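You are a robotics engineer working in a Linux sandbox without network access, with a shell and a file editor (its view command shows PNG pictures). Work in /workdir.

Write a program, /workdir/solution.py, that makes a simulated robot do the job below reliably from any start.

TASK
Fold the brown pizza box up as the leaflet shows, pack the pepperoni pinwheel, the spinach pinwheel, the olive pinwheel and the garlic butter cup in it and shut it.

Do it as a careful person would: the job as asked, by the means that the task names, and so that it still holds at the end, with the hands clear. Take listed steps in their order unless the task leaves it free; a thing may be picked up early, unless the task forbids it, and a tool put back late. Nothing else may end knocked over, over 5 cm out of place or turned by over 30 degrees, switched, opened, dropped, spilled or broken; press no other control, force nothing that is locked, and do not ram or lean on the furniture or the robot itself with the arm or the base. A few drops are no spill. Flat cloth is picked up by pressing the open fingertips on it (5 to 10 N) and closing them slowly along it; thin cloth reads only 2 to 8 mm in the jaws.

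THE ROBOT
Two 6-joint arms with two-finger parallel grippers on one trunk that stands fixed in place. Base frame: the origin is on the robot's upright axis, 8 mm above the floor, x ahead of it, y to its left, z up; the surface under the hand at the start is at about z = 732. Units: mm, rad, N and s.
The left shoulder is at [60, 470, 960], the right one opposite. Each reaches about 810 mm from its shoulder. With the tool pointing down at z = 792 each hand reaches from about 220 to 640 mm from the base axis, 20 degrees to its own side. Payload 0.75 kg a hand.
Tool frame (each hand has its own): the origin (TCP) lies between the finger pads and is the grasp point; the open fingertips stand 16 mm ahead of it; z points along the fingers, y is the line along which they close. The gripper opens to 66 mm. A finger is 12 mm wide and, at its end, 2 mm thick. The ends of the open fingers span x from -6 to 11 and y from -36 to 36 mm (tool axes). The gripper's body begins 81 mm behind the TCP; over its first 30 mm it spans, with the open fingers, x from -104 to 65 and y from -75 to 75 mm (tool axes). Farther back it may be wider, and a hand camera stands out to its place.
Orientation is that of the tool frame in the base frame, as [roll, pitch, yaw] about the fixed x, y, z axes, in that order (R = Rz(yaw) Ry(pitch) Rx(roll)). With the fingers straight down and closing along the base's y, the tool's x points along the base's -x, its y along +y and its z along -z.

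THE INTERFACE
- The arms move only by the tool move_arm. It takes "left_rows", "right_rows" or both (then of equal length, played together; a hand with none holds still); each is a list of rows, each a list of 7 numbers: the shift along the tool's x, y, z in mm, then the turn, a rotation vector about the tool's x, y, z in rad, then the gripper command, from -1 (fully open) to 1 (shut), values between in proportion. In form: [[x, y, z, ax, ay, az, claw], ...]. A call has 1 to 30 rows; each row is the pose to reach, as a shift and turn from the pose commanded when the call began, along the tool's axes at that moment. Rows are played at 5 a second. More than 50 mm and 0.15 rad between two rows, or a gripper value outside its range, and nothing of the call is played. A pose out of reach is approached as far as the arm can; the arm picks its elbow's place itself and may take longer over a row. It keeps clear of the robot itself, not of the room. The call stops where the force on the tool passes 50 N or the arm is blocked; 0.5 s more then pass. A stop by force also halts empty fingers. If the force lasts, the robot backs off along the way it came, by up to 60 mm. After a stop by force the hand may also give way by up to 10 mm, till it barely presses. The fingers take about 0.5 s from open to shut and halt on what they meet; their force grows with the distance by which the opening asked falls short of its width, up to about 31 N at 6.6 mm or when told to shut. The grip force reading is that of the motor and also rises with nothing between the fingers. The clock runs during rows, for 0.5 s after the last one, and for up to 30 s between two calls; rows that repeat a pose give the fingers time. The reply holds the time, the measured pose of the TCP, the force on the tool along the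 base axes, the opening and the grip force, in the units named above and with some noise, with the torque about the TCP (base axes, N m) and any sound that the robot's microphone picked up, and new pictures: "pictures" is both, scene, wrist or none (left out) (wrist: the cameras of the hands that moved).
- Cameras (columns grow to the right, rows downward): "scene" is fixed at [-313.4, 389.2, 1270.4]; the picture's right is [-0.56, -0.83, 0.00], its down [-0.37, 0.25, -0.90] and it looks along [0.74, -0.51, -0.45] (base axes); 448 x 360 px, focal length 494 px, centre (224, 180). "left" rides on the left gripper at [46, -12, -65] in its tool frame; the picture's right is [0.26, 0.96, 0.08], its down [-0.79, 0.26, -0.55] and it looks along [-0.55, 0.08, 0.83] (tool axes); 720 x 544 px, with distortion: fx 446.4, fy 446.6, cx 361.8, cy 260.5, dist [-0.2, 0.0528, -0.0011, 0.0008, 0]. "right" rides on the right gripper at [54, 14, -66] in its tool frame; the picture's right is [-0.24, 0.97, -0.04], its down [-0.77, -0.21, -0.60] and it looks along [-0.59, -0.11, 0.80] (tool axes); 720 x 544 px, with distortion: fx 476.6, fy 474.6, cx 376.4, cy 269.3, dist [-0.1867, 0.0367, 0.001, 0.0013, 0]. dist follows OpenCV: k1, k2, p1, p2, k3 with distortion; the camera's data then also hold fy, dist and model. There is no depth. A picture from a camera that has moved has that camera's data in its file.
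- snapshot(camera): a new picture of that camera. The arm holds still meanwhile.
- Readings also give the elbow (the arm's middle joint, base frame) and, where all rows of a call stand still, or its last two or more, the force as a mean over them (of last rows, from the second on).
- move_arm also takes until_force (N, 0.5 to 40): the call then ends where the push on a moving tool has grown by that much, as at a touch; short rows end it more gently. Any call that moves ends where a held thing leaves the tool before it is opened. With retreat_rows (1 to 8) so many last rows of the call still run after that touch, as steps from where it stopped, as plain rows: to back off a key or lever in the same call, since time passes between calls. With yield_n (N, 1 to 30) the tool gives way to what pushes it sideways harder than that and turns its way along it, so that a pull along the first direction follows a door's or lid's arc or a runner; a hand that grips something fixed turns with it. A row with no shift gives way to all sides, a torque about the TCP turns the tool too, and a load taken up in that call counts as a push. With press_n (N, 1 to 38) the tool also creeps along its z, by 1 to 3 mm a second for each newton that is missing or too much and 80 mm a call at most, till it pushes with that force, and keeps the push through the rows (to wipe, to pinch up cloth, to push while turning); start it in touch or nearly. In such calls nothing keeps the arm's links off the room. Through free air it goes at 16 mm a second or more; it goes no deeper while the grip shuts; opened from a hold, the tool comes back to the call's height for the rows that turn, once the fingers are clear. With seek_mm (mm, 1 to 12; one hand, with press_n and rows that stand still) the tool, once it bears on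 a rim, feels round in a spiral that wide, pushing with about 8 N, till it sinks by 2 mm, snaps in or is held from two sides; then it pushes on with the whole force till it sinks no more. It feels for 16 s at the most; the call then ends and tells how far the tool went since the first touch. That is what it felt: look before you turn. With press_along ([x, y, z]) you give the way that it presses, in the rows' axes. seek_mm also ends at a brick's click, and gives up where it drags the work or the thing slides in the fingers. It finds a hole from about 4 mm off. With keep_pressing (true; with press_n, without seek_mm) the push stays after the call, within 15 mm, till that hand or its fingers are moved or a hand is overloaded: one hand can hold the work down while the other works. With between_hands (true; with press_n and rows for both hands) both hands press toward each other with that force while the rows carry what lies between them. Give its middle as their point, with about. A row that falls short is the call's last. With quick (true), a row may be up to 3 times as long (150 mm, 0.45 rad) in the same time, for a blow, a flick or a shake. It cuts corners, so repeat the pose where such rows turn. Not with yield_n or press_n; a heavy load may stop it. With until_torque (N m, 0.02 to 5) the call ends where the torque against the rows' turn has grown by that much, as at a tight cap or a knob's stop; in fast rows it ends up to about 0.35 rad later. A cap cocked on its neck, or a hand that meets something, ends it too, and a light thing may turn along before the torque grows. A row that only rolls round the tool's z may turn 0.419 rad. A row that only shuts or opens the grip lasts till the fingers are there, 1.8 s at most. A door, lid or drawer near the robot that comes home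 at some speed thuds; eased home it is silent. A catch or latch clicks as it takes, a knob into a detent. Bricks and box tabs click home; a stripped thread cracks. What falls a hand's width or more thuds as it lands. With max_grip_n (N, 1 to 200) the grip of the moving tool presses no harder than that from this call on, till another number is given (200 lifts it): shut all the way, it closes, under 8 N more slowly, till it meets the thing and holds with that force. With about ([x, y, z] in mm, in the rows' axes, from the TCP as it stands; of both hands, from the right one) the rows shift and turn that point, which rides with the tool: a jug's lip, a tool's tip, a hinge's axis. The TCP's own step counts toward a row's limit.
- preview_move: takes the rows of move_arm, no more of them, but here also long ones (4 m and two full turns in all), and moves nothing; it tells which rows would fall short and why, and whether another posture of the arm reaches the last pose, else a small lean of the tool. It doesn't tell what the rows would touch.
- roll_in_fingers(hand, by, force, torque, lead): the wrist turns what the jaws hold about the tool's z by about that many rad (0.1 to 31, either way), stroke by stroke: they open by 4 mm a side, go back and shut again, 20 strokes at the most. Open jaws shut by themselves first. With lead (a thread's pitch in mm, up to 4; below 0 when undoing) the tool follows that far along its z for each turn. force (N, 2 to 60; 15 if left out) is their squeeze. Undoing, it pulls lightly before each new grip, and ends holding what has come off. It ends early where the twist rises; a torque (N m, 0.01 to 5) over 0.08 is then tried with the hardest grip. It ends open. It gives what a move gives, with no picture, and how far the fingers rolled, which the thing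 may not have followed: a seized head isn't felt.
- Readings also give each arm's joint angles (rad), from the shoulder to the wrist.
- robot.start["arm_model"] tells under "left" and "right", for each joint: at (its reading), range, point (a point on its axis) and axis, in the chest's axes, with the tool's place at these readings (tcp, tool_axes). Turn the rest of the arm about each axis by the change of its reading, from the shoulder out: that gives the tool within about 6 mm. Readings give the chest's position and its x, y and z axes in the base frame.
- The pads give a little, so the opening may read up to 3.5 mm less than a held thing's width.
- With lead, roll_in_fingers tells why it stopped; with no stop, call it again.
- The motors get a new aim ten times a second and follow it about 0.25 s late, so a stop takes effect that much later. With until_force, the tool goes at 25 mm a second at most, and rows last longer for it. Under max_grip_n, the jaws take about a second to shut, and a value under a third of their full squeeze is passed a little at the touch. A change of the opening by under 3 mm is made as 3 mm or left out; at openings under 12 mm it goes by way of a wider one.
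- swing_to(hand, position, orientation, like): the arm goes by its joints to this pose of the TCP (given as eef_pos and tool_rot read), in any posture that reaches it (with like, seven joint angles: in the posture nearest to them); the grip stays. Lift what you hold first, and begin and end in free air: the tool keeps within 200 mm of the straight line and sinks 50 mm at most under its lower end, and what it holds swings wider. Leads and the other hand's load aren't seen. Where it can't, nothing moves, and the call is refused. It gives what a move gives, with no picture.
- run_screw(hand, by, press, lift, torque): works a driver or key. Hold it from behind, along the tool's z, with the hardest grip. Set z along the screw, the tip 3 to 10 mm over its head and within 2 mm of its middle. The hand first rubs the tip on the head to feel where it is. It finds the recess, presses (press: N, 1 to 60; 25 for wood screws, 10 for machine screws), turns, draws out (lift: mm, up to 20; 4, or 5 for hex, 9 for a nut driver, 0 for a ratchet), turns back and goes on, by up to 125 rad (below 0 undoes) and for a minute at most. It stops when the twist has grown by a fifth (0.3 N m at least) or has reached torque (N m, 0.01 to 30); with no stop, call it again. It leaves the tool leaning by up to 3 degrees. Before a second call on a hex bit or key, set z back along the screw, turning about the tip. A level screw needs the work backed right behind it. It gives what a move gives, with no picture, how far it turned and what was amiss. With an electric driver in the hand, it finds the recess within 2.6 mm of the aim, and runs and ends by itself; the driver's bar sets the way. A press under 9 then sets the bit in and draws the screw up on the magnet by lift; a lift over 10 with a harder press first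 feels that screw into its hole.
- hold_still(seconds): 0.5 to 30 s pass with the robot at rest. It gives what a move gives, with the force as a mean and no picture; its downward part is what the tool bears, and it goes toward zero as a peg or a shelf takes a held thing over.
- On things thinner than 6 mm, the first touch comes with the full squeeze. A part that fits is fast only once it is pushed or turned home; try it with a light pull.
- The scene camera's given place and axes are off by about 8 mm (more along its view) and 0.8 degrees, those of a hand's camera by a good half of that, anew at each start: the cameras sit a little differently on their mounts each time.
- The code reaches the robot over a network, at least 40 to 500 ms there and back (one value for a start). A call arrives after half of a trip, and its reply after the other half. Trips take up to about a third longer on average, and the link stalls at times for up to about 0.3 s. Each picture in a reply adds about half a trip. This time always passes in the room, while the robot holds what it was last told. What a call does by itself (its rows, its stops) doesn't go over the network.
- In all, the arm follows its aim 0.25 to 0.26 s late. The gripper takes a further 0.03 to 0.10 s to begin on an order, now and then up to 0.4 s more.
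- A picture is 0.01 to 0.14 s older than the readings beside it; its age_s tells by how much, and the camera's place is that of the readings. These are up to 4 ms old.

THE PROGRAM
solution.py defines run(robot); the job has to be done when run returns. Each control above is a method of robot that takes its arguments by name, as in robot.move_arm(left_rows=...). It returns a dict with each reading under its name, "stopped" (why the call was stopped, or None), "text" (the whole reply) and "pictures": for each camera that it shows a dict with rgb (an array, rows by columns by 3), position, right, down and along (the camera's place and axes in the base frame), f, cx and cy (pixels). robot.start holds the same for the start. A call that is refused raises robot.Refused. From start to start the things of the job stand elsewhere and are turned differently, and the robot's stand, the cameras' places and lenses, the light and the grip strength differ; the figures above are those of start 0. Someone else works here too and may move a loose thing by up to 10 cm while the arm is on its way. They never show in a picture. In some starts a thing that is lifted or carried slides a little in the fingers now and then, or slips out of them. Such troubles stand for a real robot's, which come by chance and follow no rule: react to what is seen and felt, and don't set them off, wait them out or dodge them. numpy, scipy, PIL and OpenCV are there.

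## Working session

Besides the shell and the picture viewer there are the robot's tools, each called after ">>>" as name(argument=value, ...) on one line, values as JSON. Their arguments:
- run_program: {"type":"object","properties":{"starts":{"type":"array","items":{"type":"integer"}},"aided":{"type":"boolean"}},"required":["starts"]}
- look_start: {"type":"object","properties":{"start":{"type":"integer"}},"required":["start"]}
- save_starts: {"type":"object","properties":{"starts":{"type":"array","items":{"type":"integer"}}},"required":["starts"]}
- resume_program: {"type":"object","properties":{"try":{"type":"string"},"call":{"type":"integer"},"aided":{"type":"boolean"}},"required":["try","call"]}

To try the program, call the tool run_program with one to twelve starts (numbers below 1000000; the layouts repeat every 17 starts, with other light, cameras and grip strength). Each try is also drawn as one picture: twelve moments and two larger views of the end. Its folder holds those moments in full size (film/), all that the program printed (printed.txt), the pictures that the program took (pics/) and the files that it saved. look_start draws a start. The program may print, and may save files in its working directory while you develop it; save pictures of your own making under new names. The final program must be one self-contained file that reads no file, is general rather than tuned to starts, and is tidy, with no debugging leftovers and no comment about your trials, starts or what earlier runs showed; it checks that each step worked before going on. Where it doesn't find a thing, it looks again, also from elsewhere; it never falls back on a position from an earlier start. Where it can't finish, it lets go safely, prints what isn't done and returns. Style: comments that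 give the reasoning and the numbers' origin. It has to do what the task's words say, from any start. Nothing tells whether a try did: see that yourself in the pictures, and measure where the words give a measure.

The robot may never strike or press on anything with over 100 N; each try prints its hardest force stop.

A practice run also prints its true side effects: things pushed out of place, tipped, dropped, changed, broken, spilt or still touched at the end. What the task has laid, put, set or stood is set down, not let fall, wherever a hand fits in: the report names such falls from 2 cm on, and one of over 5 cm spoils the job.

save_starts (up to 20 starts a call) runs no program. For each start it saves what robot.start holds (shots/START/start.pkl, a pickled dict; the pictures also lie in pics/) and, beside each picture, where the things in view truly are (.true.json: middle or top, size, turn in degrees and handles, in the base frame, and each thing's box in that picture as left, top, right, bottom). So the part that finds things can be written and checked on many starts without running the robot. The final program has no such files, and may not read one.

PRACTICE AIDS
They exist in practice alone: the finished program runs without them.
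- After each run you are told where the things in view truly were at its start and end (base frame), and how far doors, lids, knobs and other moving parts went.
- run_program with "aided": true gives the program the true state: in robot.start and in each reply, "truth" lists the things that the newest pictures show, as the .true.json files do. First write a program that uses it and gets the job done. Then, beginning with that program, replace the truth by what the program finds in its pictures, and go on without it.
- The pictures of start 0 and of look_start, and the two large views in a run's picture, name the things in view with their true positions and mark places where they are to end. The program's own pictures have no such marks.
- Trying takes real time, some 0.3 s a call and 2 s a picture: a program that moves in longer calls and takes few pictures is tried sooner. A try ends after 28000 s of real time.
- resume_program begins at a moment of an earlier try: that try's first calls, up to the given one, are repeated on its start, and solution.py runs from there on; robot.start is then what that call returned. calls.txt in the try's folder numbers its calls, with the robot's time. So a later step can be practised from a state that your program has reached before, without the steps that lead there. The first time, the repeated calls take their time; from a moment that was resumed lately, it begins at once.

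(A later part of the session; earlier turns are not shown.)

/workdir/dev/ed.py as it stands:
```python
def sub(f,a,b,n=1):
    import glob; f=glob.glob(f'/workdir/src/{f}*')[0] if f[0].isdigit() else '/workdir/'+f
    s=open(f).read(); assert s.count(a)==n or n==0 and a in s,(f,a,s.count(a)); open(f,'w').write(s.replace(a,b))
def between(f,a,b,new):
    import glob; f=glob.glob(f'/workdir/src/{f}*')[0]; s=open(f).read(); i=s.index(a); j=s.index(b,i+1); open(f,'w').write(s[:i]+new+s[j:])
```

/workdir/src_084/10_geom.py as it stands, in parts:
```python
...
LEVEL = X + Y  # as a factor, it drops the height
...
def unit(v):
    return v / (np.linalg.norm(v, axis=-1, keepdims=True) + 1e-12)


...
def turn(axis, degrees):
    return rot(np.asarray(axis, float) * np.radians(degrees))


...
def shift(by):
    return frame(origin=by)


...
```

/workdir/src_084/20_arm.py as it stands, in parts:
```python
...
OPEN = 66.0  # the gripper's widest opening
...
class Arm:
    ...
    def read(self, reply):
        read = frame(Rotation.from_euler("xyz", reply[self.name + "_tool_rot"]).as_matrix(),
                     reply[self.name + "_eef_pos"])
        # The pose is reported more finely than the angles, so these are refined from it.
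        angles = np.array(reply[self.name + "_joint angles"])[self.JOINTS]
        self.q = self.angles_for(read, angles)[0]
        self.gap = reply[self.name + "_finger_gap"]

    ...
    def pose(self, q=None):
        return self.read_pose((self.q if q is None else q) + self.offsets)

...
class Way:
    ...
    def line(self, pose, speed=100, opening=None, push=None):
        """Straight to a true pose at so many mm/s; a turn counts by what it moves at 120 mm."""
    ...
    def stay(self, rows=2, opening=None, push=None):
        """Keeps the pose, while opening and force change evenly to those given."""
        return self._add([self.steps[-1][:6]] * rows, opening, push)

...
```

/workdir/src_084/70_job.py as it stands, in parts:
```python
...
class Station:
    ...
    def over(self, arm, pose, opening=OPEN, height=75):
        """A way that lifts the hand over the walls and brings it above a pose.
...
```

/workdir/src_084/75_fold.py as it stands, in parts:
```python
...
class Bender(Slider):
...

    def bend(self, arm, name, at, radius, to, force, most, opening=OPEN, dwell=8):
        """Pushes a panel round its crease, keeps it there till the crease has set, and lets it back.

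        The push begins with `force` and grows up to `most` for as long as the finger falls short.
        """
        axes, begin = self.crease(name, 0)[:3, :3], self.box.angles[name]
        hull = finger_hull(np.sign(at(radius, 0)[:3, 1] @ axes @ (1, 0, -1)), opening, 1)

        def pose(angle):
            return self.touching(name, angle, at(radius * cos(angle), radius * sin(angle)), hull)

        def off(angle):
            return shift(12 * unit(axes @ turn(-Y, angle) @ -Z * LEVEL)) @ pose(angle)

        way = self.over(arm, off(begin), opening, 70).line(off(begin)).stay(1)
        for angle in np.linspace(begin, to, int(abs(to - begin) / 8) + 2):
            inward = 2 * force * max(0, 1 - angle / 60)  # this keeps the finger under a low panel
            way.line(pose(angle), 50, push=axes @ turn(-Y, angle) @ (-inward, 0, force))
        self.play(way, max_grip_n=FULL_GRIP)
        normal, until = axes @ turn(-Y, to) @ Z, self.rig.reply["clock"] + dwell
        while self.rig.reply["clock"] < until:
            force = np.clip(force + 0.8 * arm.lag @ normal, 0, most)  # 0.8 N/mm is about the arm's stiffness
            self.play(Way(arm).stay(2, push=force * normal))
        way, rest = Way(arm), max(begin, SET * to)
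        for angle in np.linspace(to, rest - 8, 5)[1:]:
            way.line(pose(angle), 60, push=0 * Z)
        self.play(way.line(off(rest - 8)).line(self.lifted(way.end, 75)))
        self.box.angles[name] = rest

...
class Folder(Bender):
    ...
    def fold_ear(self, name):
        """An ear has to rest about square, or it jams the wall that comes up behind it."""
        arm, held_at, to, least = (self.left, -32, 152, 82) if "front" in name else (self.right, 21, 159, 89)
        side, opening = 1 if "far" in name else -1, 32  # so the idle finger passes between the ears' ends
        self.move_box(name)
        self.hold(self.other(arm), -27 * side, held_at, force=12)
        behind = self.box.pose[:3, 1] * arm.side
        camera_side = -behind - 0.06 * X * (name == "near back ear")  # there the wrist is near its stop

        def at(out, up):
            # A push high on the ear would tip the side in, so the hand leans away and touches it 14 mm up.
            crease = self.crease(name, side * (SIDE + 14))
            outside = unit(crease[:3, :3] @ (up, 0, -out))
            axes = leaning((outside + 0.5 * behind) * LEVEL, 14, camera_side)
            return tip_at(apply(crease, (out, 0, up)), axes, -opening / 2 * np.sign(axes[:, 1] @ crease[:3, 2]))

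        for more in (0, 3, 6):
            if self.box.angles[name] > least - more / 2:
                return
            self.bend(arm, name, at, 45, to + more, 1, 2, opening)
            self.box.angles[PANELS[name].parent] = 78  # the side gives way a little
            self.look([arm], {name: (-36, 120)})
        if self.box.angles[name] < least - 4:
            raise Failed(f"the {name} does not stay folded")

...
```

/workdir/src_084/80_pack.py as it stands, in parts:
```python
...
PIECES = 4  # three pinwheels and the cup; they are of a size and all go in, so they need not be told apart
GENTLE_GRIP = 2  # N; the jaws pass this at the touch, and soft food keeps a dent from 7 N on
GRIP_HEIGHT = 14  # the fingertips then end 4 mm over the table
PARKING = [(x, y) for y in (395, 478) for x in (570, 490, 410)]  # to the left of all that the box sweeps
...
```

>>> run_program(starts=[7,128,213,151,144,212], aided=true)

```text
start 7: the program ran to its end; ended at 369 s after 154 calls; force stops 0; side effects: pinwheel broken; pinwheel broken; pinwheel broken; picture: runs/093_start7/film.png
truly, at the start (base frame, mm): brown pizza box middle [450.0, -235.0, 743.0], turned 176.0 degrees; pepperoni pinwheel middle [432.0, 153.0, 752.0], turned 10.0 degrees; brown pizza box inside top [450.0, -237.0, 745.0], turned 176.0 degrees; spinach pinwheel middle [550.0, 144.0, 752.0], turned 178.0 degrees; olive pinwheel middle [624.0, 138.0, 752.0], turned 91.0 degrees; garlic butter cup middle [331.0, 94.0, 752.0], turned -84.0 degrees; brown pizza box right side middle [333.0, -227.0, 743.0], turned to 0.0 degrees (shut 90.0, open 0.0); brown pizza box back wall middle [441.0, -357.0, 743.0], turned to -0.0 degrees (shut 90.0, open 0.0); brown pizza box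 front wall middle [459.0, -113.0, 743.0], turned to -0.0 degrees (shut 90.0, open 0.0); brown pizza box left side middle [567.0, -244.0, 743.0], turned to 0.0 degrees (shut 90.0, open 0.0); brown pizza box right back ear middle [325.0, -348.0, 743.0], turned to 0.0 degrees (shut 90.0, open 0.0); brown pizza box right front ear middle [342.0, -105.0, 743.0], turned to -0.0 degrees (shut 90.0, open 0.0); brown pizza box wall top middle [461.0, -85.0, 743.0], turned to -0.0 degrees (shut 90.0, open 0.0); brown pizza box left back ear middle [558.0, -365.0, 743.0], turned to 0.0 degrees (shut 90.0, open 0.0); brown pizza box inner wall middle [463.0, -56.0, 743.0], turned to 0.0 degrees (shut 90.0, open 0.0); brown pizza box left front ear middle [576.0, -122.0, 743.0], turned to -0.0 degrees (shut 90.0, open 0.0)
truly, at the end (base frame, mm): brown pizza box middle [450.0, -235.0, 743.0], turned 176.0 degrees; pepperoni pinwheel middle [432.0, 152.0, 752.0], turned 8.0 degrees; brown pizza box inside top [450.0, -237.0, 745.0], turned 176.0 degrees; spinach pinwheel middle [551.0, 143.0, 752.0], turned -170.0 degrees; olive pinwheel middle [622.0, 138.0, 752.0], turned 92.0 degrees; garlic butter cup middle [331.0, 94.0, 752.0], turned -84.0 degrees; brown pizza box right back ear middle [325.0, -348.0, 743.0], turned to 0.0 degrees (shut 90.0, open 0.0); brown pizza box back wall middle [441.0, -357.0, 743.0], turned to -0.0 degrees (shut 90.0, open 0.0); brown pizza box right side middle [333.0, -227.0, 743.0], turned to 0.0 degrees (shut 90.0, open 0.0); brown pizza box right lid wing middle [326.0, -470.0, 743.0], turned to 0.0 degrees (shut 90.0, open 0.0); brown pizza box inner wall middle [463.0, -56.0, 743.0], turned to 0.0 degrees (shut 90.0, open 0.0); brown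 pizza box lid middle [433.0, -474.0, 743.0], turned to 0.0 degrees (shut 90.0, open 0.0); brown pizza box wall top middle [461.0, -85.0, 743.0], turned to -0.0 degrees (shut 90.0, open 0.0); brown pizza box left back ear middle [558.0, -365.0, 743.0], turned to 0.0 degrees (shut 90.0, open 0.0); brown pizza box left front ear middle [576.0, -122.0, 743.0], turned to -0.0 degrees (shut 90.0, open 0.0); brown pizza box front wall middle [459.0, -113.0, 743.0], turned to -0.0 degrees (shut 90.0, open 0.0)
truly, parts that move: brown pizza box right side turns from 90 (shut) to 0 (open) degrees: 0 at the start, 0 to 0 on the way, 0 at the end; brown pizza box back wall turns from 90 (shut) to 0 (open) degrees: -0 at the start, -0 to -0 on the way, -0 at the end; brown pizza box front wall turns from 90 (shut) to 0 (open) degrees: -0 at the start, -0 to -0 on the way, -0 at the end; brown pizza box left side turns from 90 (shut) to 0 (open) degrees: 0 at the start, 0 to 0 on the way, 0 at the end; brown pizza box right back ear turns from 90 (shut) to 0 (open) degrees: 0 at the start, 0 to 0 on the way, 0 at the end; brown pizza box right front ear turns from 90 (shut) to 0 (open) degrees: -0 at the start, -0 to -0 on the way, -0 at the end; brown pizza box wall top turns from 90 (shut) to 0 (open) degrees: -0 at the start, -0 to -0 on the way, -0 at the end; brown pizza box left back ear turns from 90 (shut) to 0 (open) degrees: 0 at the start, 0 to 0 on the way, 0 at the end

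start 128: the program ran to its end; ended at 363 s after 154 calls; force stops 0; side effects: pinwheel broken; picture: runs/093_start128/film.png
truly, at the start (base frame, mm): brown pizza box middle [334.0, -162.0, 737.0], turned 173.0 degrees; pepperoni pinwheel middle [374.0, 196.0, 746.0], turned 135.0 degrees; brown pizza box inside top [334.0, -164.0, 738.0], turned 173.0 degrees; spinach pinwheel middle [471.0, 130.0, 746.0], turned 127.0 degrees; olive pinwheel middle [370.0, 91.0, 746.0], turned -8.0 degrees; garlic butter cup middle [543.0, 130.0, 745.0], turned 93.0 degrees; brown pizza box front wall middle [350.0, -41.0, 737.0], turned to -0.0 degrees (shut 90.0, open 0.0); brown pizza box wall top middle [353.0, -12.0, 737.0], turned to -0.0 degrees (shut 90.0, open 0.0); brown pizza box inner wall middle [357.0, 16.0, 737.0], turned to 0.0 degrees (shut 90.0, open 0.0); brown pizza box right side middle [218.0, -147.0, 737.0], turned to -0.0 degrees (shut 90.0, open 0.0); brown pizza box left side middle [450.0, -177.0, 737.0], turned to 0.0 degrees (shut 90.0, open 0.0); brown pizza box left front ear middle [466.0, -55.0, 737.0], turned to -0.0 degrees (shut 90.0, open 0.0); brown pizza box back wall middle [318.0, -283.0, 737.0], turned to -0.0 degrees (shut 90.0, open 0.0); brown pizza box right back ear middle [202.0, -268.0, 737.0], turned to 0.0 degrees (shut 90.0, open 0.0); brown pizza box left back ear middle [434.0, -298.0, 737.0], turned to 0.0 degrees (shut 90.0, open 0.0); brown pizza box lid middle [303.0, -399.0, 737.0], turned to 0.0 degrees (shut 90.0, open 0.0)
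truly, at the end (base frame, mm): brown pizza box middle [334.0, -162.0, 737.0], turned 173.0 degrees; pepperoni pinwheel middle [377.0, 194.0, 746.0], turned 131.0 degrees; brown pizza box inside top [334.0, -164.0, 738.0], turned 173.0 degrees; spinach pinwheel middle [472.0, 129.0, 746.0], turned 127.0 degrees; olive pinwheel middle [373.0, 88.0, 746.0], turned -5.0 degrees; garlic butter cup middle [543.0, 130.0, 745.0], turned 93.0 degrees; brown pizza box inner wall middle [357.0, 16.0, 737.0], turned to 0.0 degrees (shut 90.0, open 0.0); brown pizza box back wall middle [318.0, -283.0, 737.0], turned to -0.0 degrees (shut 90.0, open 0.0); brown pizza box left front ear middle [466.0, -55.0, 737.0], turned to -0.0 degrees (shut 90.0, open 0.0); brown pizza box wall top middle [353.0, -12.0, 737.0], turned to -0.0 degrees (shut 90.0, open 0.0); brown pizza box lid middle [303.0, -399.0, 737.0], turned to 0.0 degrees (shut 90.0, open 0.0); brown pizza box left back ear middle [434.0, -298.0, 737.0], turned to 0.0 degrees (shut 90.0, open 0.0); brown pizza box left lid wing middle [409.0, -416.0, 737.0], turned to 0.0 degrees (shut 90.0, open 0.0); brown pizza box front wall middle [350.0, -41.0, 737.0], turned to -0.0 degrees (shut 90.0, open 0.0); brown pizza box right back ear middle [202.0, -268.0, 737.0], turned to 0.0 degrees (shut 90.0, open 0.0); brown pizza box right lid wing middle [197.0, -389.0, 737.0], turned to 0.0 degrees (shut 90.0, open 0.0)
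truly, parts that move: brown pizza box front wall turns from 90 (shut) to 0 (open) degrees: -0 at the start, -0 to -0 on the way, -0 at the end; brown pizza box wall top turns from 90 (shut) to 0 (open) degrees: -0 at the start, -0 to -0 on the way, -0 at the end; brown pizza box inner wall turns from 90 (shut) to 0 (open) degrees: 0 at the start, 0 to 0 on the way, 0 at the end; brown pizza box right side turns from 90 (shut) to 0 (open) degrees: -0 at the start, -0 to -0 on the way, -0 at the end; brown pizza box left side turns from 90 (shut) to 0 (open) degrees: 0 at the start, 0 to 0 on the way, 0 at the end; brown pizza box left front ear turns from 90 (shut) to 0 (open) degrees: -0 at the start, -0 to -0 on the way, -0 at the end; brown pizza box back wall turns from 90 (shut) to 0 (open) degrees: -0 at the start, -0 to -0 on the way, -0 at the end; brown pizza box right back ear turns from 90 (shut) to 0 (open) degrees: 0 at the start, 0 to 0 on the way, 0 at the end

start 213: the program ran to its end; ended at 375 s after 150 calls; force stops 0; side effects: pinwheel broken; pinwheel broken; picture: runs/093_start213/film.png
truly, at the start (base frame, mm): brown pizza box middle [334.0, -162.0, 737.0], turned 173.0 degrees; pepperoni pinwheel middle [374.0, 196.0, 746.0], turned 135.0 degrees; brown pizza box inside top [334.0, -164.0, 738.0], turned 173.0 degrees; spinach pinwheel middle [471.0, 130.0, 746.0], turned 127.0 degrees; olive pinwheel middle [370.0, 91.0, 746.0], turned -8.0 degrees; garlic butter cup middle [543.0, 130.0, 745.0], turned 93.0 degrees; brown pizza box front wall middle [349.0, -41.0, 737.0], turned to -0.0 degrees (shut 90.0, open 0.0); brown pizza box wall top middle [353.0, -12.0, 737.0], turned to -0.0 degrees (shut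 90.0, open 0.0); brown pizza box inner wall middle [357.0, 16.0, 737.0], turned to 0.0 degrees (shut 90.0, open 0.0); brown pizza box right front ear middle [233.0, -25.0, 737.0], turned to -0.0 degrees (shut 90.0, open 0.0); brown pizza box left front ear middle [466.0, -55.0, 737.0], turned to -0.0 degrees (shut 90.0, open 0.0); brown pizza box left side middle [450.0, -177.0, 737.0], turned to 0.0 degrees (shut 90.0, open 0.0); brown pizza box back wall middle [318.0, -283.0, 737.0], turned to -0.0 degrees (shut 90.0, open 0.0); brown pizza box left back ear middle [434.0, -298.0, 737.0], turned to 0.0 degrees (shut 90.0, open 0.0); brown pizza box lid middle [303.0, -399.0, 737.0], turned to 0.0 degrees (shut 90.0, open 0.0); brown pizza box left lid wing middle [409.0, -416.0, 737.0], turned to 0.0 degrees (shut 90.0, open 0.0)
truly, at the end (base frame, mm): brown pizza box middle [334.0, -162.0, 737.0], turned 173.0 degrees; pepperoni pinwheel middle [377.0, 194.0, 746.0], turned 134.0 degrees; brown pizza box inside top [334.0, -164.0, 738.0], turned 173.0 degrees; spinach pinwheel middle [477.0, 125.0, 746.0], turned 126.0 degrees; olive pinwheel middle [372.0, 88.0, 746.0], turned -5.0 degrees; garlic butter cup middle [543.0, 130.0, 745.0], turned 93.0 degrees; brown pizza box inner wall middle [357.0, 16.0, 737.0], turned to 0.0 degrees (shut 90.0, open 0.0); brown pizza box back wall middle [318.0, -283.0, 737.0], turned to -0.0 degrees (shut 90.0, open 0.0); brown pizza box wall top middle [353.0, -12.0, 737.0], turned to -0.0 degrees (shut 90.0, open 0.0); brown pizza box left front ear middle [466.0, -55.0, 737.0], turned to -0.0 degrees (shut 90.0, open 0.0); brown pizza box lid middle [303.0, -399.0, 737.0], turned to 0.0 degrees (shut 90.0, open 0.0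); brown pizza box left back ear middle [434.0, -298.0, 737.0], turned to 0.0 degrees (shut 90.0, open 0.0); brown pizza box left lid wing middle [409.0, -416.0, 737.0], turned to 0.0 degrees (shut 90.0, open 0.0); brown pizza box front wall middle [349.0, -41.0, 737.0], turned to -0.0 degrees (shut 90.0, open 0.0); brown pizza box right lid wing middle [197.0, -389.0, 737.0], turned to 0.0 degrees (shut 90.0, open 0.0); brown pizza box right back ear middle [202.0, -268.0, 737.0], turned to 0.0 degrees (shut 90.0, open 0.0)
truly, parts that move: brown pizza box front wall turns from 90 (shut) to 0 (open) degrees: -0 at the start, -0 to -0 on the way, -0 at the end; brown pizza box wall top turns from 90 (shut) to 0 (open) degrees: -0 at the start, -0 to -0 on the way, -0 at the end; brown pizza box inner wall turns from 90 (shut) to 0 (open) degrees: 0 at the start, 0 to 0 on the way, 0 at the end; brown pizza box right front ear turns from 90 (shut) to 0 (open) degrees: -0 at the start, -0 to -0 on the way, -0 at the end; brown pizza box left front ear turns from 90 (shut) to 0 (open) degrees: -0 at the start, -0 to -0 on the way, -0 at the end; brown pizza box left side turns from 90 (shut) to 0 (open) degrees: 0 at the start, 0 to 0 on the way, 0 at the end; brown pizza box back wall turns from 90 (shut) to 0 (open) degrees: -0 at the start, -0 to -0 on the way, -0 at the end; brown pizza box left back ear turns from 90 (shut) to 0 (open) degrees: 0 at the start, 0 to 0 on the way, 0 at the end

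start 151: the program ran to its end; ended at 346 s after 154 calls; force stops 0; side effects: pinwheel broken; picture: runs/093_start151/film.png
truly, at the start (base frame, mm): brown pizza box middle [348.0, -289.0, 734.0], turned 164.0 degrees; pepperoni pinwheel middle [554.0, 44.0, 742.0], turned 82.0 degrees; brown pizza box inside top [347.0, -290.0, 736.0], turned 164.0 degrees; spinach pinwheel middle [430.0, 63.0, 742.0], turned 151.0 degrees; olive pinwheel middle [469.0, -36.0, 742.0], turned 133.0 degrees; garlic butter cup middle [325.0, 100.0, 744.0], turned 145.0 degrees; brown pizza box front wall middle [381.0, -171.0, 734.0], turned to -0.0 degrees (shut 90.0, open 0.0); brown pizza box wall top middle [389.0, -144.0, 734.0], turned to -0.0 degrees (shut 90.0, open 0.0); brown pizza box inner wall middle [397.0, -116.0, 734.0], turned to 0.0 degrees (shut 90.0, open 0.0); brown pizza box right front ear middle [269.0, -139.0, 734.0], turned to -0.0 degrees (shut 90.0, open 0.0); brown pizza box right side middle [235.0, -256.0, 734.0], turned to 0.0 degrees (shut 90.0, open 0.0); brown pizza box left front ear middle [494.0, -203.0, 734.0], turned to -0.0 degrees (shut 90.0, open 0.0); brown pizza box left side middle [460.0, -321.0, 734.0], turned to 0.0 degrees (shut 90.0, open 0.0); brown pizza box back wall middle [314.0, -406.0, 734.0], turned to -0.0 degrees (shut 90.0, open 0.0); brown pizza box right back ear middle [201.0, -373.0, 734.0], turned to 0.0 degrees (shut 90.0, open 0.0); brown pizza box left back ear middle [426.0, -438.0, 734.0], turned to 0.0 degrees (shut 90.0, open 0.0)
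truly, at the end (base frame, mm): brown pizza box middle [348.0, -289.0, 734.0], turned 164.0 degrees; pepperoni pinwheel middle [500.0, 72.0, 742.0], turned 83.0 degrees; brown pizza box inside top [347.0, -290.0, 736.0], turned 164.0 degrees; spinach pinwheel middle [435.0, 60.0, 742.0], turned 151.0 degrees; olive pinwheel middle [463.0, -33.0, 742.0], turned 133.0 degrees; garlic butter cup middle [325.0, 100.0, 744.0], turned 145.0 degrees; brown pizza box inner wall middle [397.0, -116.0, 734.0], turned to 0.0 degrees (shut 90.0, open 0.0); brown pizza box back wall middle [314.0, -406.0, 734.0], turned to -0.0 degrees (shut 90.0, open 0.0); brown pizza box left side middle [460.0, -321.0, 734.0], turned to 0.0 degrees (shut 90.0, open 0.0); brown pizza box wall top middle [389.0, -144.0, 734.0], turned to -0.0 degrees (shut 90.0, open 0.0); brown pizza box right side middle [235.0, -256.0, 734.0], turned to 0.0 degrees (shut 90.0, open 0.0); brown pizza box right back ear middle [201.0, -373.0, 734.0], turned to 0.0 degrees (shut 90.0, open 0.0); brown pizza box front wall middle [381.0, -171.0, 734.0], turned to -0.0 degrees (shut 90.0, open 0.0); brown pizza box right front ear middle [269.0, -139.0, 734.0], turned to -0.0 degrees (shut 90.0, open 0.0); brown pizza box left front ear middle [494.0, -203.0, 734.0], turned to -0.0 degrees (shut 90.0, open 0.0); brown pizza box lid middle [281.0, -519.0, 734.0], turned to 0.0 degrees (shut 90.0, open 0.0)
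truly, parts that move: brown pizza box front wall turns from 90 (shut) to 0 (open) degrees: -0 at the start, -0 to -0 on the way, -0 at the end; brown pizza box wall top turns from 90 (shut) to 0 (open) degrees: -0 at the start, -0 to -0 on the way, -0 at the end; brown pizza box inner wall turns from 90 (shut) to 0 (open) degrees: 0 at the start, 0 to 0 on the way, 0 at the end; brown pizza box right front ear turns from 90 (shut) to 0 (open) degrees: -0 at the start, -0 to -0 on the way, -0 at the end; brown pizza box right side turns from 90 (shut) to 0 (open) degrees: 0 at the start, 0 to 0 on the way, 0 at the end; brown pizza box left front ear turns from 90 (shut) to 0 (open) degrees: -0 at the start, -0 to -0 on the way, -0 at the end; brown pizza box left side turns from 90 (shut) to 0 (open) degrees: 0 at the start, 0 to 0 on the way, 0 at the end; brown pizza box back wall turns from 90 (shut) to 0 (open) degrees: -0 at the start, -0 to -0 on the way, -0 at the end

start 144: the program ran to its end; ended at 351 s after 154 calls; force stops 0; side effects: none; picture: runs/093_start144/film.png
truly, at the start (base frame, mm): brown pizza box middle [376.0, -156.0, 745.0], turned 169.0 degrees; pepperoni pinwheel middle [294.0, 85.0, 752.0], turned 6.0 degrees; brown pizza box inside top [375.0, -157.0, 746.0], turned 169.0 degrees; spinach pinwheel middle [510.0, 116.0, 752.0], turned -74.0 degrees; olive pinwheel middle [587.0, 186.0, 752.0], turned 147.0 degrees; garlic butter cup middle [421.0, 72.0, 754.0], turned 77.0 degrees; brown pizza box right side middle [261.0, -133.0, 745.0], turned to 0.0 degrees (shut 90.0, open 0.0); brown pizza box front wall middle [399.0, -36.0, 745.0], turned to -0.0 degrees (shut 90.0, open 0.0); brown pizza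 box back wall middle [352.0, -276.0, 745.0], turned to -0.0 degrees (shut 90.0, open 0.0); brown pizza box right front ear middle [285.0, -13.0, 745.0], turned to -0.0 degrees (shut 90.0, open 0.0); brown pizza box right back ear middle [237.0, -253.0, 745.0], turned to 0.0 degrees (shut 90.0, open 0.0); brown pizza box wall top middle [405.0, -7.0, 745.0], turned to -0.0 degrees (shut 90.0, open 0.0); brown pizza box left side middle [491.0, -178.0, 745.0], turned to 0.0 degrees (shut 90.0, open 0.0); brown pizza box inner wall middle [410.0, 20.0, 745.0], turned to 0.0 degrees (shut 90.0, open 0.0); brown pizza box left front ear middle [514.0, -58.0, 745.0], turned to -0.0 degrees (shut 90.0, open 0.0); brown pizza box left back ear middle [467.0, -298.0, 745.0], turned to 0.0 degrees (shut 90.0, open 0.0)
truly, at the end (base frame, mm): brown pizza box middle [376.0, -156.0, 745.0], turned 169.0 degrees; pepperoni pinwheel middle [294.0, 86.0, 752.0], turned 15.0 degrees; brown pizza box inside top [375.0, -157.0, 746.0], turned 169.0 degrees; spinach pinwheel middle [513.0, 112.0, 752.0], turned -82.0 degrees; olive pinwheel middle [582.0, 189.0, 752.0], turned 151.0 degrees; garlic butter cup middle [421.0, 72.0, 754.0], turned 77.0 degrees; brown pizza box inner wall middle [410.0, 20.0, 745.0], turned to 0.0 degrees (shut 90.0, open 0.0); brown pizza box wall top middle [405.0, -7.0, 745.0], turned to -0.0 degrees (shut 90.0, open 0.0); brown pizza box back wall middle [352.0, -276.0, 745.0], turned to -0.0 degrees (shut 90.0, open 0.0); brown pizza box lid middle [329.0, -390.0, 745.0], turned to 0.0 degrees (shut 90.0, open 0.0); brown pizza box left front ear middle [514.0, -58.0, 745.0], turned to -0.0 degrees (shut 90.0, open 0.0); brown pizza box front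 wall middle [399.0, -36.0, 745.0], turned to -0.0 degrees (shut 90.0, open 0.0); brown pizza box left lid wing middle [434.0, -415.0, 745.0], turned to 0.0 degrees (shut 90.0, open 0.0); brown pizza box left back ear middle [467.0, -298.0, 745.0], turned to 0.0 degrees (shut 90.0, open 0.0); brown pizza box right lid wing middle [224.0, -373.0, 745.0], turned to 0.0 degrees (shut 90.0, open 0.0); brown pizza box right back ear middle [237.0, -253.0, 745.0], turned to 0.0 degrees (shut 90.0, open 0.0)
truly, parts that move: brown pizza box right side turns from 90 (shut) to 0 (open) degrees: 0 at the start, 0 to 0 on the way, 0 at the end; brown pizza box front wall turns from 90 (shut) to 0 (open) degrees: -0 at the start, -0 to -0 on the way, -0 at the end; brown pizza box back wall turns from 90 (shut) to 0 (open) degrees: -0 at the start, -0 to -0 on the way, -0 at the end; brown pizza box right front ear turns from 90 (shut) to 0 (open) degrees: -0 at the start, -0 to -0 on the way, -0 at the end; brown pizza box right back ear turns from 90 (shut) to 0 (open) degrees: 0 at the start, 0 to 0 on the way, 0 at the end; brown pizza box wall top turns from 90 (shut) to 0 (open) degrees: -0 at the start, -0 to -0 on the way, -0 at the end; brown pizza box left side turns from 90 (shut) to 0 (open) degrees: 0 at the start, 0 to 0 on the way, 0 at the end; brown pizza box inner wall turns from 90 (shut) to 0 (open) degrees: 0 at the start, 0 to 0 on the way, 0 at the end

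start 212: the program ran to its end; ended at 329 s after 153 calls; force stops 0; side effects: none; picture: runs/093_start212/film.png
truly, at the start (base frame, mm): brown pizza box middle [376.0, -156.0, 745.0], turned 169.0 degrees; pepperoni pinwheel middle [294.0, 85.0, 752.0], turned 6.0 degrees; brown pizza box inside top [375.0, -157.0, 746.0], turned 169.0 degrees; spinach pinwheel middle [510.0, 116.0, 752.0], turned -74.0 degrees; olive pinwheel middle [587.0, 186.0, 752.0], turned 147.0 degrees; garlic butter cup middle [421.0, 72.0, 754.0], turned 77.0 degrees; brown pizza box right side middle [261.0, -133.0, 745.0], turned to 0.0 degrees (shut 90.0, open 0.0); brown pizza box inner wall middle [410.0, 21.0, 745.0], turned to 0.0 degrees (shut 90.0, open 0.0); brown pizza box wall top middle [405.0, -7.0, 745.0], turned to -0.0 degrees (shut 90.0, open 0.0); brown pizza box right front ear middle [285.0, -13.0, 745.0], turned to -0.0 degrees (shut 90.0, open 0.0); brown pizza box right back ear middle [237.0, -253.0, 745.0], turned to 0.0 degrees (shut 90.0, open 0.0); brown pizza box front wall middle [399.0, -36.0, 745.0], turned to -0.0 degrees (shut 90.0, open 0.0); brown pizza box back wall middle [352.0, -276.0, 745.0], turned to -0.0 degrees (shut 90.0, open 0.0); brown pizza box left side middle [491.0, -178.0, 745.0], turned to 0.0 degrees (shut 90.0, open 0.0); brown pizza box left front ear middle [514.0, -58.0, 745.0], turned to -0.0 degrees (shut 90.0, open 0.0); brown pizza box right lid wing middle [224.0, -373.0, 745.0], turned to 0.0 degrees (shut 90.0, open 0.0)
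truly, at the end (base frame, mm): brown pizza box middle [376.0, -156.0, 745.0], turned 169.0 degrees; pepperoni pinwheel middle [293.0, 86.0, 752.0], turned 14.0 degrees; brown pizza box inside top [375.0, -157.0, 746.0], turned 169.0 degrees; spinach pinwheel middle [515.0, 109.0, 752.0], turned -74.0 degrees; olive pinwheel middle [589.0, 184.0, 752.0], turned 147.0 degrees; garlic butter cup middle [421.0, 72.0, 754.0], turned 77.0 degrees; brown pizza box inner wall middle [410.0, 21.0, 745.0], turned to 0.0 degrees (shut 90.0, open 0.0); brown pizza box wall top middle [405.0, -7.0, 745.0], turned to -0.0 degrees (shut 90.0, open 0.0); brown pizza box back wall middle [352.0, -276.0, 745.0], turned to -0.0 degrees (shut 90.0, open 0.0); brown pizza box left front ear middle [514.0, -58.0, 745.0], turned to -0.0 degrees (shut 90.0, open 0.0); brown pizza box lid middle [330.0, -390.0, 745.0], turned to 0.0 degrees (shut 90.0, open 0.0); brown pizza box front wall middle [399.0, -36.0, 745.0], turned to -0.0 degrees (shut 90.0, open 0.0); brown pizza box left lid wing middle [434.0, -415.0, 745.0], turned to 0.0 degrees (shut 90.0, open 0.0); brown pizza box left back ear middle [467.0, -298.0, 745.0], turned to 0.0 degrees (shut 90.0, open 0.0); brown pizza box right lid wing middle [224.0, -373.0, 745.0], turned to 0.0 degrees (shut 90.0, open 0.0); brown pizza box right back ear middle [237.0, -253.0, 745.0], turned to 0.0 degrees (shut 90.0, open 0.0)
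truly, parts that move: brown pizza box right side turns from 90 (shut) to 0 (open) degrees: 0 at the start, 0 to 0 on the way, 0 at the end; brown pizza box inner wall turns from 90 (shut) to 0 (open) degrees: 0 at the start, 0 to 0 on the way, 0 at the end; brown pizza box wall top turns from 90 (shut) to 0 (open) degrees: -0 at the start, -0 to -0 on the way, -0 at the end; brown pizza box right front ear turns from 90 (shut) to 0 (open) degrees: -0 at the start, -0 to -0 on the way, -0 at the end; brown pizza box right back ear turns from 90 (shut) to 0 (open) degrees: 0 at the start, 0 to 0 on the way, 0 at the end; brown pizza box front wall turns from 90 (shut) to 0 (open) degrees: -0 at the start, -0 to -0 on the way, -0 at the end; brown pizza box back wall turns from 90 (shut) to 0 (open) degrees: -0 at the start, -0 to -0 on the way, -0 at the end; brown pizza box left side turns from 90 (shut) to 0 (open) degrees: 0 at the start, 0 to 0 on the way, 0 at the end
```

```bash
cd /workdir; for r in runs/093*; do echo $r; grep -E '^G|CRASH' $r/printed.txt | cut -c1-160; done
```

```text
runs/093_start128
G olive 53.0 2 45.6/0.3>45.6/2.6 47.3/0.7>47.3/0.6 45.6/1.3>45.7/2.6 44.9/8.3>45.1/3.0 44.4/2.5>44.4/2.9
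G peppe 53.0 5 47.3/4.0>47.3/4.1 46.6/4.4>46.6/4.2 45.7/4.0>45.7/4.3 45.2/3.2>45.2/3.3 44.7/4.8>44.7/4.5
G spina 53.0 6 46.2/4.7>46.2/4.2 45.7/4.5>45.7/4.0 45.4/4.0>45.4/4.2 45.6/3.9>45.6/4.0 45.2/4.2>45.2/4.2
runs/093_start144
G olive 49.0 2 45.2/1.8>45.1/1.6 44.1/2.2>44.5/2.5 44.5/2.9>44.1/2.5 44.9/1.2>44.9/1.3 44.2/2.1>44.2/1.6
G peppe 49.0 5 45.2/2.8>45.2/3.0 45.1/3.6>45.2/3.2 44.5/4.5>44.5/4.2 44.5/3.6>44.5/3.8 44.3/2.9>44.3/3.5
G spina 49.0 6 44.7/5.2>44.7/5.5 44.5/5.1>44.5/4.9 43.9/4.1>43.9/4.5 43.9/3.9>43.9/4.5 43.9/4.9>43.9/4.0
runs/093_start151
G olive 48.0 2 42.6/2.2>42.6/2.5 41.9/2.0>41.9/2.3 43.0/1.3>41.4/2.7 42.7/1.3>40.3/2.8 41.8/0.8>41.9/1.2
G peppe 48.0 5 43.8/3.8>43.8/3.7 42.7/3.8>42.6/4.0 42.2/3.8>42.1/4.2 42.2/3.2>42.2/3.9 41.8/4.1>41.8/4.2
G spina 48.0 6 43.4/3.6>43.4/3.9 43.4/4.0>43.4/3.7 42.2/3.9>42.1/4.4 42.2/3.9>42.2/3.5 41.1/4.7>41.1/4.7
runs/093_start212
G olive 49.0 2 46.5/3.7>46.5/3.4 46.5/3.5>46.5/3.5 46.2/3.3>46.2/3.5 46.2/3.5>46.2/3.0 46.2/3.6>46.2/3.2
G peppe 49.0 5 46.5/4.8>46.5/4.2 46.8/3.9>46.8/4.2 46.5/4.5>46.5/4.6 46.8/4.0>46.8/4.2 46.0/3.5>46.0/3.4
G spina 49.0 6 46.5/4.3>46.5/4.4 46.0/5.2>46.0/5.0 46.2/3.7>46.2/3.8 45.5/5.7>45.5/5.6 45.0/5.1>45.0/4.8
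runs/093_start213
G olive 53.0 2 48.4/2.0>48.4/2.2 46.4/3.3>46.0/3.5 43.2/9.6>43.2/3.4 42.4/3.1>42.4/3.2 43.6/1.1>43.6/1.5
G peppe 53.0 5 48.8/4.3>48.8/4.2 48.0/4.3>48.0/4.5 48.0/4.0>48.0/4.0 48.0/5.0>48.0/4.5 47.6/5.0>47.6/4.4
G spina 53.0 6 46.4/5.0>46.4/4.8 44.8/5.2>44.8/5.1 44.0/5.3>44.0/5.5 43.6/5.8>43.6/5.7 43.6/4.3>43.6/4.5
runs/093_start7
G olive 52.0 2 45.9/3.8>45.5/2.4 43.2/1.7>43.6/2.6 41.2/2.8>41.2/3.0 42.2/1.7>42.2/1.4 42.6/1.3>42.6/1.0
G peppe 52.0 5 46.5/2.9>46.5/3.3 44.9/3.1>44.9/3.5 44.2/3.3>44.2/3.5 42.9/4.6>42.9/4.8 42.9/3.7>42.9/3.9
G spina 52.0 6 46.5/4.4>46.5/3.7 45.5/4.8>45.5/4.3 44.6/5.7>44.2/4.9 46.2/3.7>42.6/4.9 42.6/6.3>42.2/4.9
```

```bash
cd /workdir; python3 - <<'EOF'
exec(open('/workdir/dev/ed.py').read())
sub('80','''GENTLE_GRIP = 2  # N; the jaws pass this at the touch, and soft food keeps a dent from 7 N on
''','''# Soft food keeps a dent from 7 N on. The jaws shut in steps of 3 mm and halt on it with 3 to 5 N;
# a lower limit would make them let go and bite again.
GENTLE_GRIP = 5
''')
EOF
grep -n 'TROUBLE' -B14 -A6 runs/088_start207/printed.txt | cut -c1-230; cat src/72_slide.py
```

```text
262-[325 907s] P slide:1156 l[ 13. 179.  -0.] d[-1.9  1.7 -3.2] F[ 1. -2.  8.] g65.8/0.0 r[  15. -347.    3.] d[ 0.3 -0.6  0.1] F[ 2.  1. 12.] g65.5/0.0 | 372 -52 741 yaw -2  fS=77 fFE=85 fBE?96 nS=79 nFE=87 nBE?-9
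263-[326 911s] P slide:1159 l[ 14. 172.   2.] d[-0.7  3.  -0.4] F[ 3.  6. -3.] g66.0/0.4 r[  14. -337.    6.] d[-0.5  0.8  0.2] F[-1. -7. -5.] g66.0/0.1 | 373 -50 742 yaw -2  fS=77 fFE=85 fBE?96 nS=79 nFE=87 nBE?-9
264-[327 915s] P slide:1162 l[ 41. 178.   5.] d[-0.3 -3.3  2.4] F[ 6. -6. -3.] g66.0/0.0 r[  70. -339.    6.] d[1.1 2.2 0.7] F[ 4.  0. -2.] g66.0/0.1 | 412 -49 741 yaw 1  fS=77 fFE=85 fBE?96 nS=79 nFE=87 nBE?-9
265-[328 920s] P slide:1166 l[-47. 377. 173.] d[ 1.  -1.6  1.9] F[ 6. -4.  0.] g66.0/0.0 r[ -59. -282.  172.] d[ 1.3 -0.6  0.5] F[5. 2. 0.] g66.0/0.0 | 412 -49 741 yaw 1  fS?77 fFE?85 fBE=96 nS=79 nFE?87 nBE=-9
266-[329 925s] P view_from:1014 l[-129.  170.  265.] d[-0.7  0.9 -1.5] F[-4.  6. -4.] g66.0/0.1 | 411 -49 741 yaw 1  fS?77 fFE?85 fBE=96 nS=79 nFE=87 nBE=-9
267-[331 930s] P view_from:1014 r[-181. -242.  268.] d[1.1 0.7 1.5] F[4. 2. 1.] g66.0/0.1 | 412 -49 741 yaw 1  fS=77 fFE=85 fBE=96 nS=79 nFE=87 nBE=-9
268-[332] L move_box:1193 n559 0.90 e[ 1.5 -0.4 -0.1] nBE:1/-9
269-[333 936s] P look_from_above:1073 l[-48. 378. 173.] d[-0.5 -0.7  1.4] F[ 6. -4.  0.] g66.0/0.0 r[ -61. -282.  170.] d[-0.3 -0.6 -1. ] F[-6. -2. -1.] g66.0/0.1 | 412 -49 741 yaw 1  fS?77 fFE=85 fBE=96 nS=79 nFE=87 nBE=-9
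270-[335 938s] P hold:1124 r[ -62. -284.  170.] d[ 0.1 -2.  -1.1] F[-6. -2. -2.] g66.0/0.0 | 412 -49 741 yaw 1  fS?77 fFE?85 fBE=96 nS?79 nFE?87 nBE=-9
271-[336 943s] P hold:1125 l[27. 22. 74.] d[0.5 0.7 0.4] F[-7.  6.  1.] g66.0/0.2 | 412 -48 741 yaw 1  fS=77 fFE=85 fBE=96 nS=79 nFE=87 nBE?-9
272-[337] L hold:1126 n327 0.86 e[ 3.6  0.9 -0.3]
273-[338 947s] P hold:1127 l[28. 20.  2.] d[ 0.6 -0.7 -2.6] F[ 0. -1. 13.] g66.0/0.1 | 412 -48 741 yaw 1  fS=77 fFE=85 fBE=96 nS=79 nFE=87 nBE?-9
274-   # 340 ['stopped in row 18 (right hand): the force on the tool passed its limit at 70 N (the readings are from after the stop); the commanded pose is now the measured one']
275-[340 959s] P bend:1298 r[ -90. -137.   51.] d[-31.7 -84.2  34.7] F[-2. -3.  8.] g32.2/1.0 | 412 -48 741 yaw 1  fS=77 fFE=85 fBE=96 nS=79 nFE=87 nBE=-7
276:TROUBLE 340 stopped in row 18 (right hand): the force on the tool passed its limit at 70 N (the readings are from after the stop); the commanded pose is now the measured one [('attempt', 1868), ('fold_ear', 1372), ('bend', 129
277-[343 963s] P let_go:1000 l[28. 21.  2.] d[ 0.2 -0.   0.2] F[-6.  5.  5.] g65.5/0.0 r[ -92. -138.   50.] d[-0.5 -0.8 -0.1] F[-4. -5.  0.] g51.8/0.1 | 412 -48 741 yaw 1  fS=77 fFE=85 fBE=96 nS=79 nFE=87 nBE=-7
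278-[344 965s] P let_go:1005 l[28. 63. 71.] d[ 0.4 -0.4  1. ] F[ 6. -8. -3.] g66.0/0.0 | 412 -48 741 yaw 1  fS=77 fFE=85 fBE?96 nS=79 nFE=87 nBE=-7
279-[345 968s] P let_go:1005 r[-110. -148.  128.] d[-0.4 -0.5  0.4] F[-0.  0. -4.] g51.8/0.1 | 412 -48 741 yaw 1  fS=77 fFE=85 fBE=96 nS=79 nFE=87 nBE=-7
280-[347 979s] P let_go:1006 l[-60. 375. 171.] d[ 0.  -0.6 -0.3] F[ 5. -4. -1.] g66.0/0.1 r[ -63. -285.  172.] d[-0.2 -0.3  0.5] F[-0. -1. -4.] g63.8/0.1 | 412 -49 741 yaw 1  fS?77 fFE?85 fBE=96 nS?79 nFE?87 nBE=-7
281-[348 985s] P view_from:1014 l[-132.  168.  265.] d[ 0.2  1.5 -1.4] F[-4.  7. -3.] g66.0/0.0 | 412 -49 741 yaw 1  fS?77 fFE?85 fBE=96 nS?79 nFE=87 nBE=-7
282-[350 989s] P view_from:1014 r[-181. -245.  267.] d[-0.1 -0.4  0.1] F[ 1.  1. -3.] g63.8/0.0 | 412 -49 741 yaw 1  fS?77 fFE=85 fBE?96 nS=79 nFE=87 nBE=-7
# --------------------------------------------------------------------------- holding and sliding the box

# Where the box is slid to for each fold (x, y, yaw): the middle of the room that is left between the
# arms' reach, the robot's own bench and the leaflet at the back of the table.
PLACES = {"far side": (365, 105, 3), "near side": (420, 20, -11),
          "far front ear": (400, 58, -3), "near front ear": (400, 58, -3),
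          "far back ear": (367, -50, -3), "near back ear": (404, -50, 1), "front": (400, -10, 0),
          "far wing": (368, 135, -3), "near wing": (386, 170, 9), "flap": (388, 175, 0), "lid": (388, 70, -1)}
PLACE_TOLERANCE = vec(8, 11, 3)  # what that room allows
BY_THE_EDGE = ("near side", "near wing", "flap")  # for these a finger needs table under it, close to the robot


class Slider(Station):
    """Holds the box down and slides it about."""

    def __init__(self, robot):
        super().__init__(robot)
        self.outward = 0  # how much farther out than usual the table may begin
        self.leeway = 1  # the share of the places' tolerance that is used
        self.by_ends = False  # whether the box is taken by its ends, or else by pressing on it
        self.has_room = False  # where the blank lies at first, a wall may stand close to its far end

    @property
    def overhang(self):
        """How far the folded flap leans out over the end of the lid."""
        return (FLAP - FLAP_EDGE) * max(0, cos(self.box.angles["flap"])) * (self.box.angles["flap"] > 45)

    def holding(self, arm, x, y, lean=32):
        """The pose with both fingertips on the card, which keep it from turning.

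        The hand leans to its own side, out of the other's way.
        """
        behind = Y * arm.side
        return self.box.pose @ tip_at((x, y, HALF_CARD + 5 * sin(lean)), leaning(behind, lean, -behind))

    def pressing(self, arm, pose, force):
        """A way that comes down on a pose, slowly at the end, and then presses."""
        return self.over(arm, pose).line(shift(12 * Z) @ pose).line(pose, 30).stay(2, push=-force * Z)

    def hold(self, arm, x, y, lean=32, force=18):
        """Presses the box on the table, after a look at where it now is.

        18 N withstand the other hand's push and, with the joints' friction, still read under the 50 N stop.
        """
        view = self.cameras[self.other(arm)].look()
        self.play(self.away(self.other(arm)))
        self.play(self.over(arm, self.holding(arm, x, y, lean)))
        self.look([arm], views=[view])
        self.play(self.pressing(arm, self.holding(arm, x, y, lean), force))

    def foothold(self, arm):
        """The pose in which a hand takes its half of the box along.

        It stands against its end of the box, or else presses on the card, not too near the robot. Pressing
        is the second choice: the card may grip the table as well as the fingertips grip the card.
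        """
        is_up = self.box.angles["front" if arm is self.left else "flap"] > 30
        if not self.by_ends:
            y, lean = (-260, 0) if arm is self.right else (0 if is_up else 150, 32)
            return self.holding(arm, np.clip(340 - apply(self.box.pose, (0, y, 0))[0], 0, 48), y, lean)
        if arm is self.left:
            y, z, lean = (FRONT + HALF_CARD, 9, 7) if is_up else (INNER_EDGE, -1, 7)
        else:
            y, z, lean = (FLAP - 3, 5, 14) if is_up else (FLAP_EDGE, -1, 7)
        return self.box.pose @ tip_at((15, y, z), leaning(arm.side * Y, lean, -X), arm.side * OPEN / 2)

    def slide(self, arms, move, spin):
        """Shifts and turns the box by 8 mm a row, with the hands in step."""
        path = [shift(move * part) @ hinge(self.box.pose[:3, 3], Z, spin * part)
                for part in np.linspace(0, 1, int((norm(move) + 5 * abs(spin)) / 8) + 2)]
        poses = {arm: self.foothold(arm) for arm in arms}
        # Hands that take the box by its ends come down beside it and then close in.
        outward = {arm: self.by_ends * arm.side * self.box.pose[:3, 1] for arm in arms}
        gap, ways = 8 + self.overhang, []
        for arm, pose in poses.items():
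            down = 5 * (apply(pose, TIP + arm.side * OPEN / 2 * Y)[2] < self.table + 5) if self.by_ends else 8
            ways.append(self.pressing(arm, shift(gap * outward[arm]) @ pose, down))
        self.play(*ways)
        if self.by_ends:
            # A tip that rubs the table wedges on its way out from the shoulder, so they take the ends up a little.
            self.play(*(Way(arm).line(shift(arm.felt_height) @ pose, 15).stay(3, push=arm.push - 6 * outward[arm])
                        .by(2.5 * Z, 2, push=-6 * outward[arm]) for arm, pose in poses.items()))
            poses = {arm: arm.pose(arm.aim) for arm in arms}
        self.play(*(Way(arm).stay(3, push=arm.push + 3 * unit((path[-1] @ pose - pose)[:3, 3]))
                    .through([step @ pose for step in path]).stay(2).by(gap * outward[arm], 30, push=arm.push / 3)
                    for arm, pose in poses.items()))
        self.box.pose = path[-1] @ self.box.pose
        self.play(*(self.away(arm) for arm in arms))

    def move_box(self, place):
        """Slides the box to a place with both hands, in goes of up to 140 mm with a look after each."""
        x, y, yaw = PLACES[place] + self.outward * X * (place in BY_THE_EDGE)
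        last_goes = 0
        for _ in range(14):
            begin = self.box.pose[:3, 3]
            move, spin = vec(x, y, begin[2]) - begin, yaw - np.degrees(rotvec(self.box.pose[:3, :3])[2])
            if np.all(np.abs([*move[:2], spin]) < self.leeway * PLACE_TOLERANCE):
                return
            part = min(1, 140 / (norm(move) + 1))
            arms, move, spin = self.arms, move * part, spin * part
            if not (self.has_room and all(self.left.reaches(shift(up * Z - 20 * Y) @ self.foothold(self.left))
                                          for up in (0, 100))):
                arms, move, spin = [self.right], 70 * Y, 0
            # The hand that is more in the other's way goes first.
            for arm in sorted(arms, key=lambda arm: norm((arm.pose() - self.foothold(self.other(arm)))[:3, 3])):
                self.play(self.over(arm, self.foothold(arm), height=100))
            self.look(arms)
            if norm(self.box.pose[:3, 3] - begin) > 10:
                continue  # it has been moved, so the go is planned anew
            try:
                self.slide(arms, move, spin)
            finally:  # unless the box is seen to have followed, the next go takes it the other way
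                self.by_ends, self.has_room = not self.by_ends, True
            meant = self.box.pose
            self.look_from_above()
            missed = max(norm(apply(meant, end) - apply(self.box.pose, end)) for end in (0 * Y, FLAP * Y))
            last_goes += part == 1
            self.by_ends |= bool(missed < 10 + 0.3 * (norm(move) + 5 * abs(spin)) and last_goes != 3)
        raise Failed("the box does not slide to where both hands reach it")
```

```bash
cd /workdir && python3 - <<'EOF'
exec(open('/workdir/dev/ed.py').read())
sub('75','def bend(self, arm, name, at, radius, to, force, most, opening=OPEN, dwell=8):','def bend(self, arm, name, at, radius, to, force, most, opening=OPEN, clearance=12, dwell=8):')
sub('75','''        def off(angle):
            return shift(12 * unit(axes @ turn(-Y, angle) @ -Z * LEVEL)) @ pose(angle)

        way = self.over(arm, off(begin), opening, 70).line(off(begin)).stay(1)
''','''        def off(angle, distance=12):
            return shift(distance * unit(axes @ turn(-Y, angle) @ -Z * LEVEL)) @ pose(angle)

        beside = off(begin, clearance)
        way = self.over(arm, beside, opening, 70).line(beside, 50).stay(1)
''')
sub('75','''            self.bend(arm, name, at, 45, to + more, 1, 2, opening)
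''','''            self.bend(arm, name, at, 45, to + more, 1, 2, opening, clearance=20)  # the ear's top leans out by 8 mm
''')
EOF
cat dev/t_leaf.py; python3 dev/t_leaf.py '088_start21[05]*'; python3 dev/t_leaf.py '074_start147*';  python3 dev/t_leaf.py '069_start130*'; grep STEP runs/088_start215/printed.txt | tr '\n' ' '
```

```text
import glob,pickle,sys,numpy as np
for d in sorted(glob.glob('/workdir/runs/'+sys.argv[1])):
    last=None; print(d[-12:],end=' ')
    for f in sorted(glob.glob(d+'/w*.pkl')):
        D=pickle.load(open(f,'rb')); L=[t for k,t in D['T'].items() if 'leaf' in k]
        if L:
            c=(*np.round(L[0]['centre'][:2]).astype(int).tolist(),round(L[0]['yaw']))
            if last is None or np.abs(np.subtract(c,last)).max()>1: print(f[-12:-8].strip('w_'),c,end=' '); last=c
    print()
088_start210 031 (646, -237, -105) 0438 (660, -239, -102) 
088_start215 031 (611, -264, -87) 0265 (619, -263, -89) 0354 (639, -258, -89) 
074_start147 031 (611, -264, -87) 0224 (615, -264, -88) 0314 (617, -264, -89) 0385 (619, -264, -89) 0403 (632, -264, -91) 0625 (634, -264, -91) 
069_start130 
STEP begin call 0 STEP clear call 31 STEP centre call 92 STEP fside call 160 STEP nside call 195 STEP ffe call 252 STEP nfe call 291 STEP fbe call 309 STEP nbe call 342 STEP front call 374 STEP roll call 413 STEP back call 448 STEP fwing call 486 STEP nwing call 522 STEP flap call 587 STEP open call 634 STEP pack call 683 STEP shut call 748 
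```

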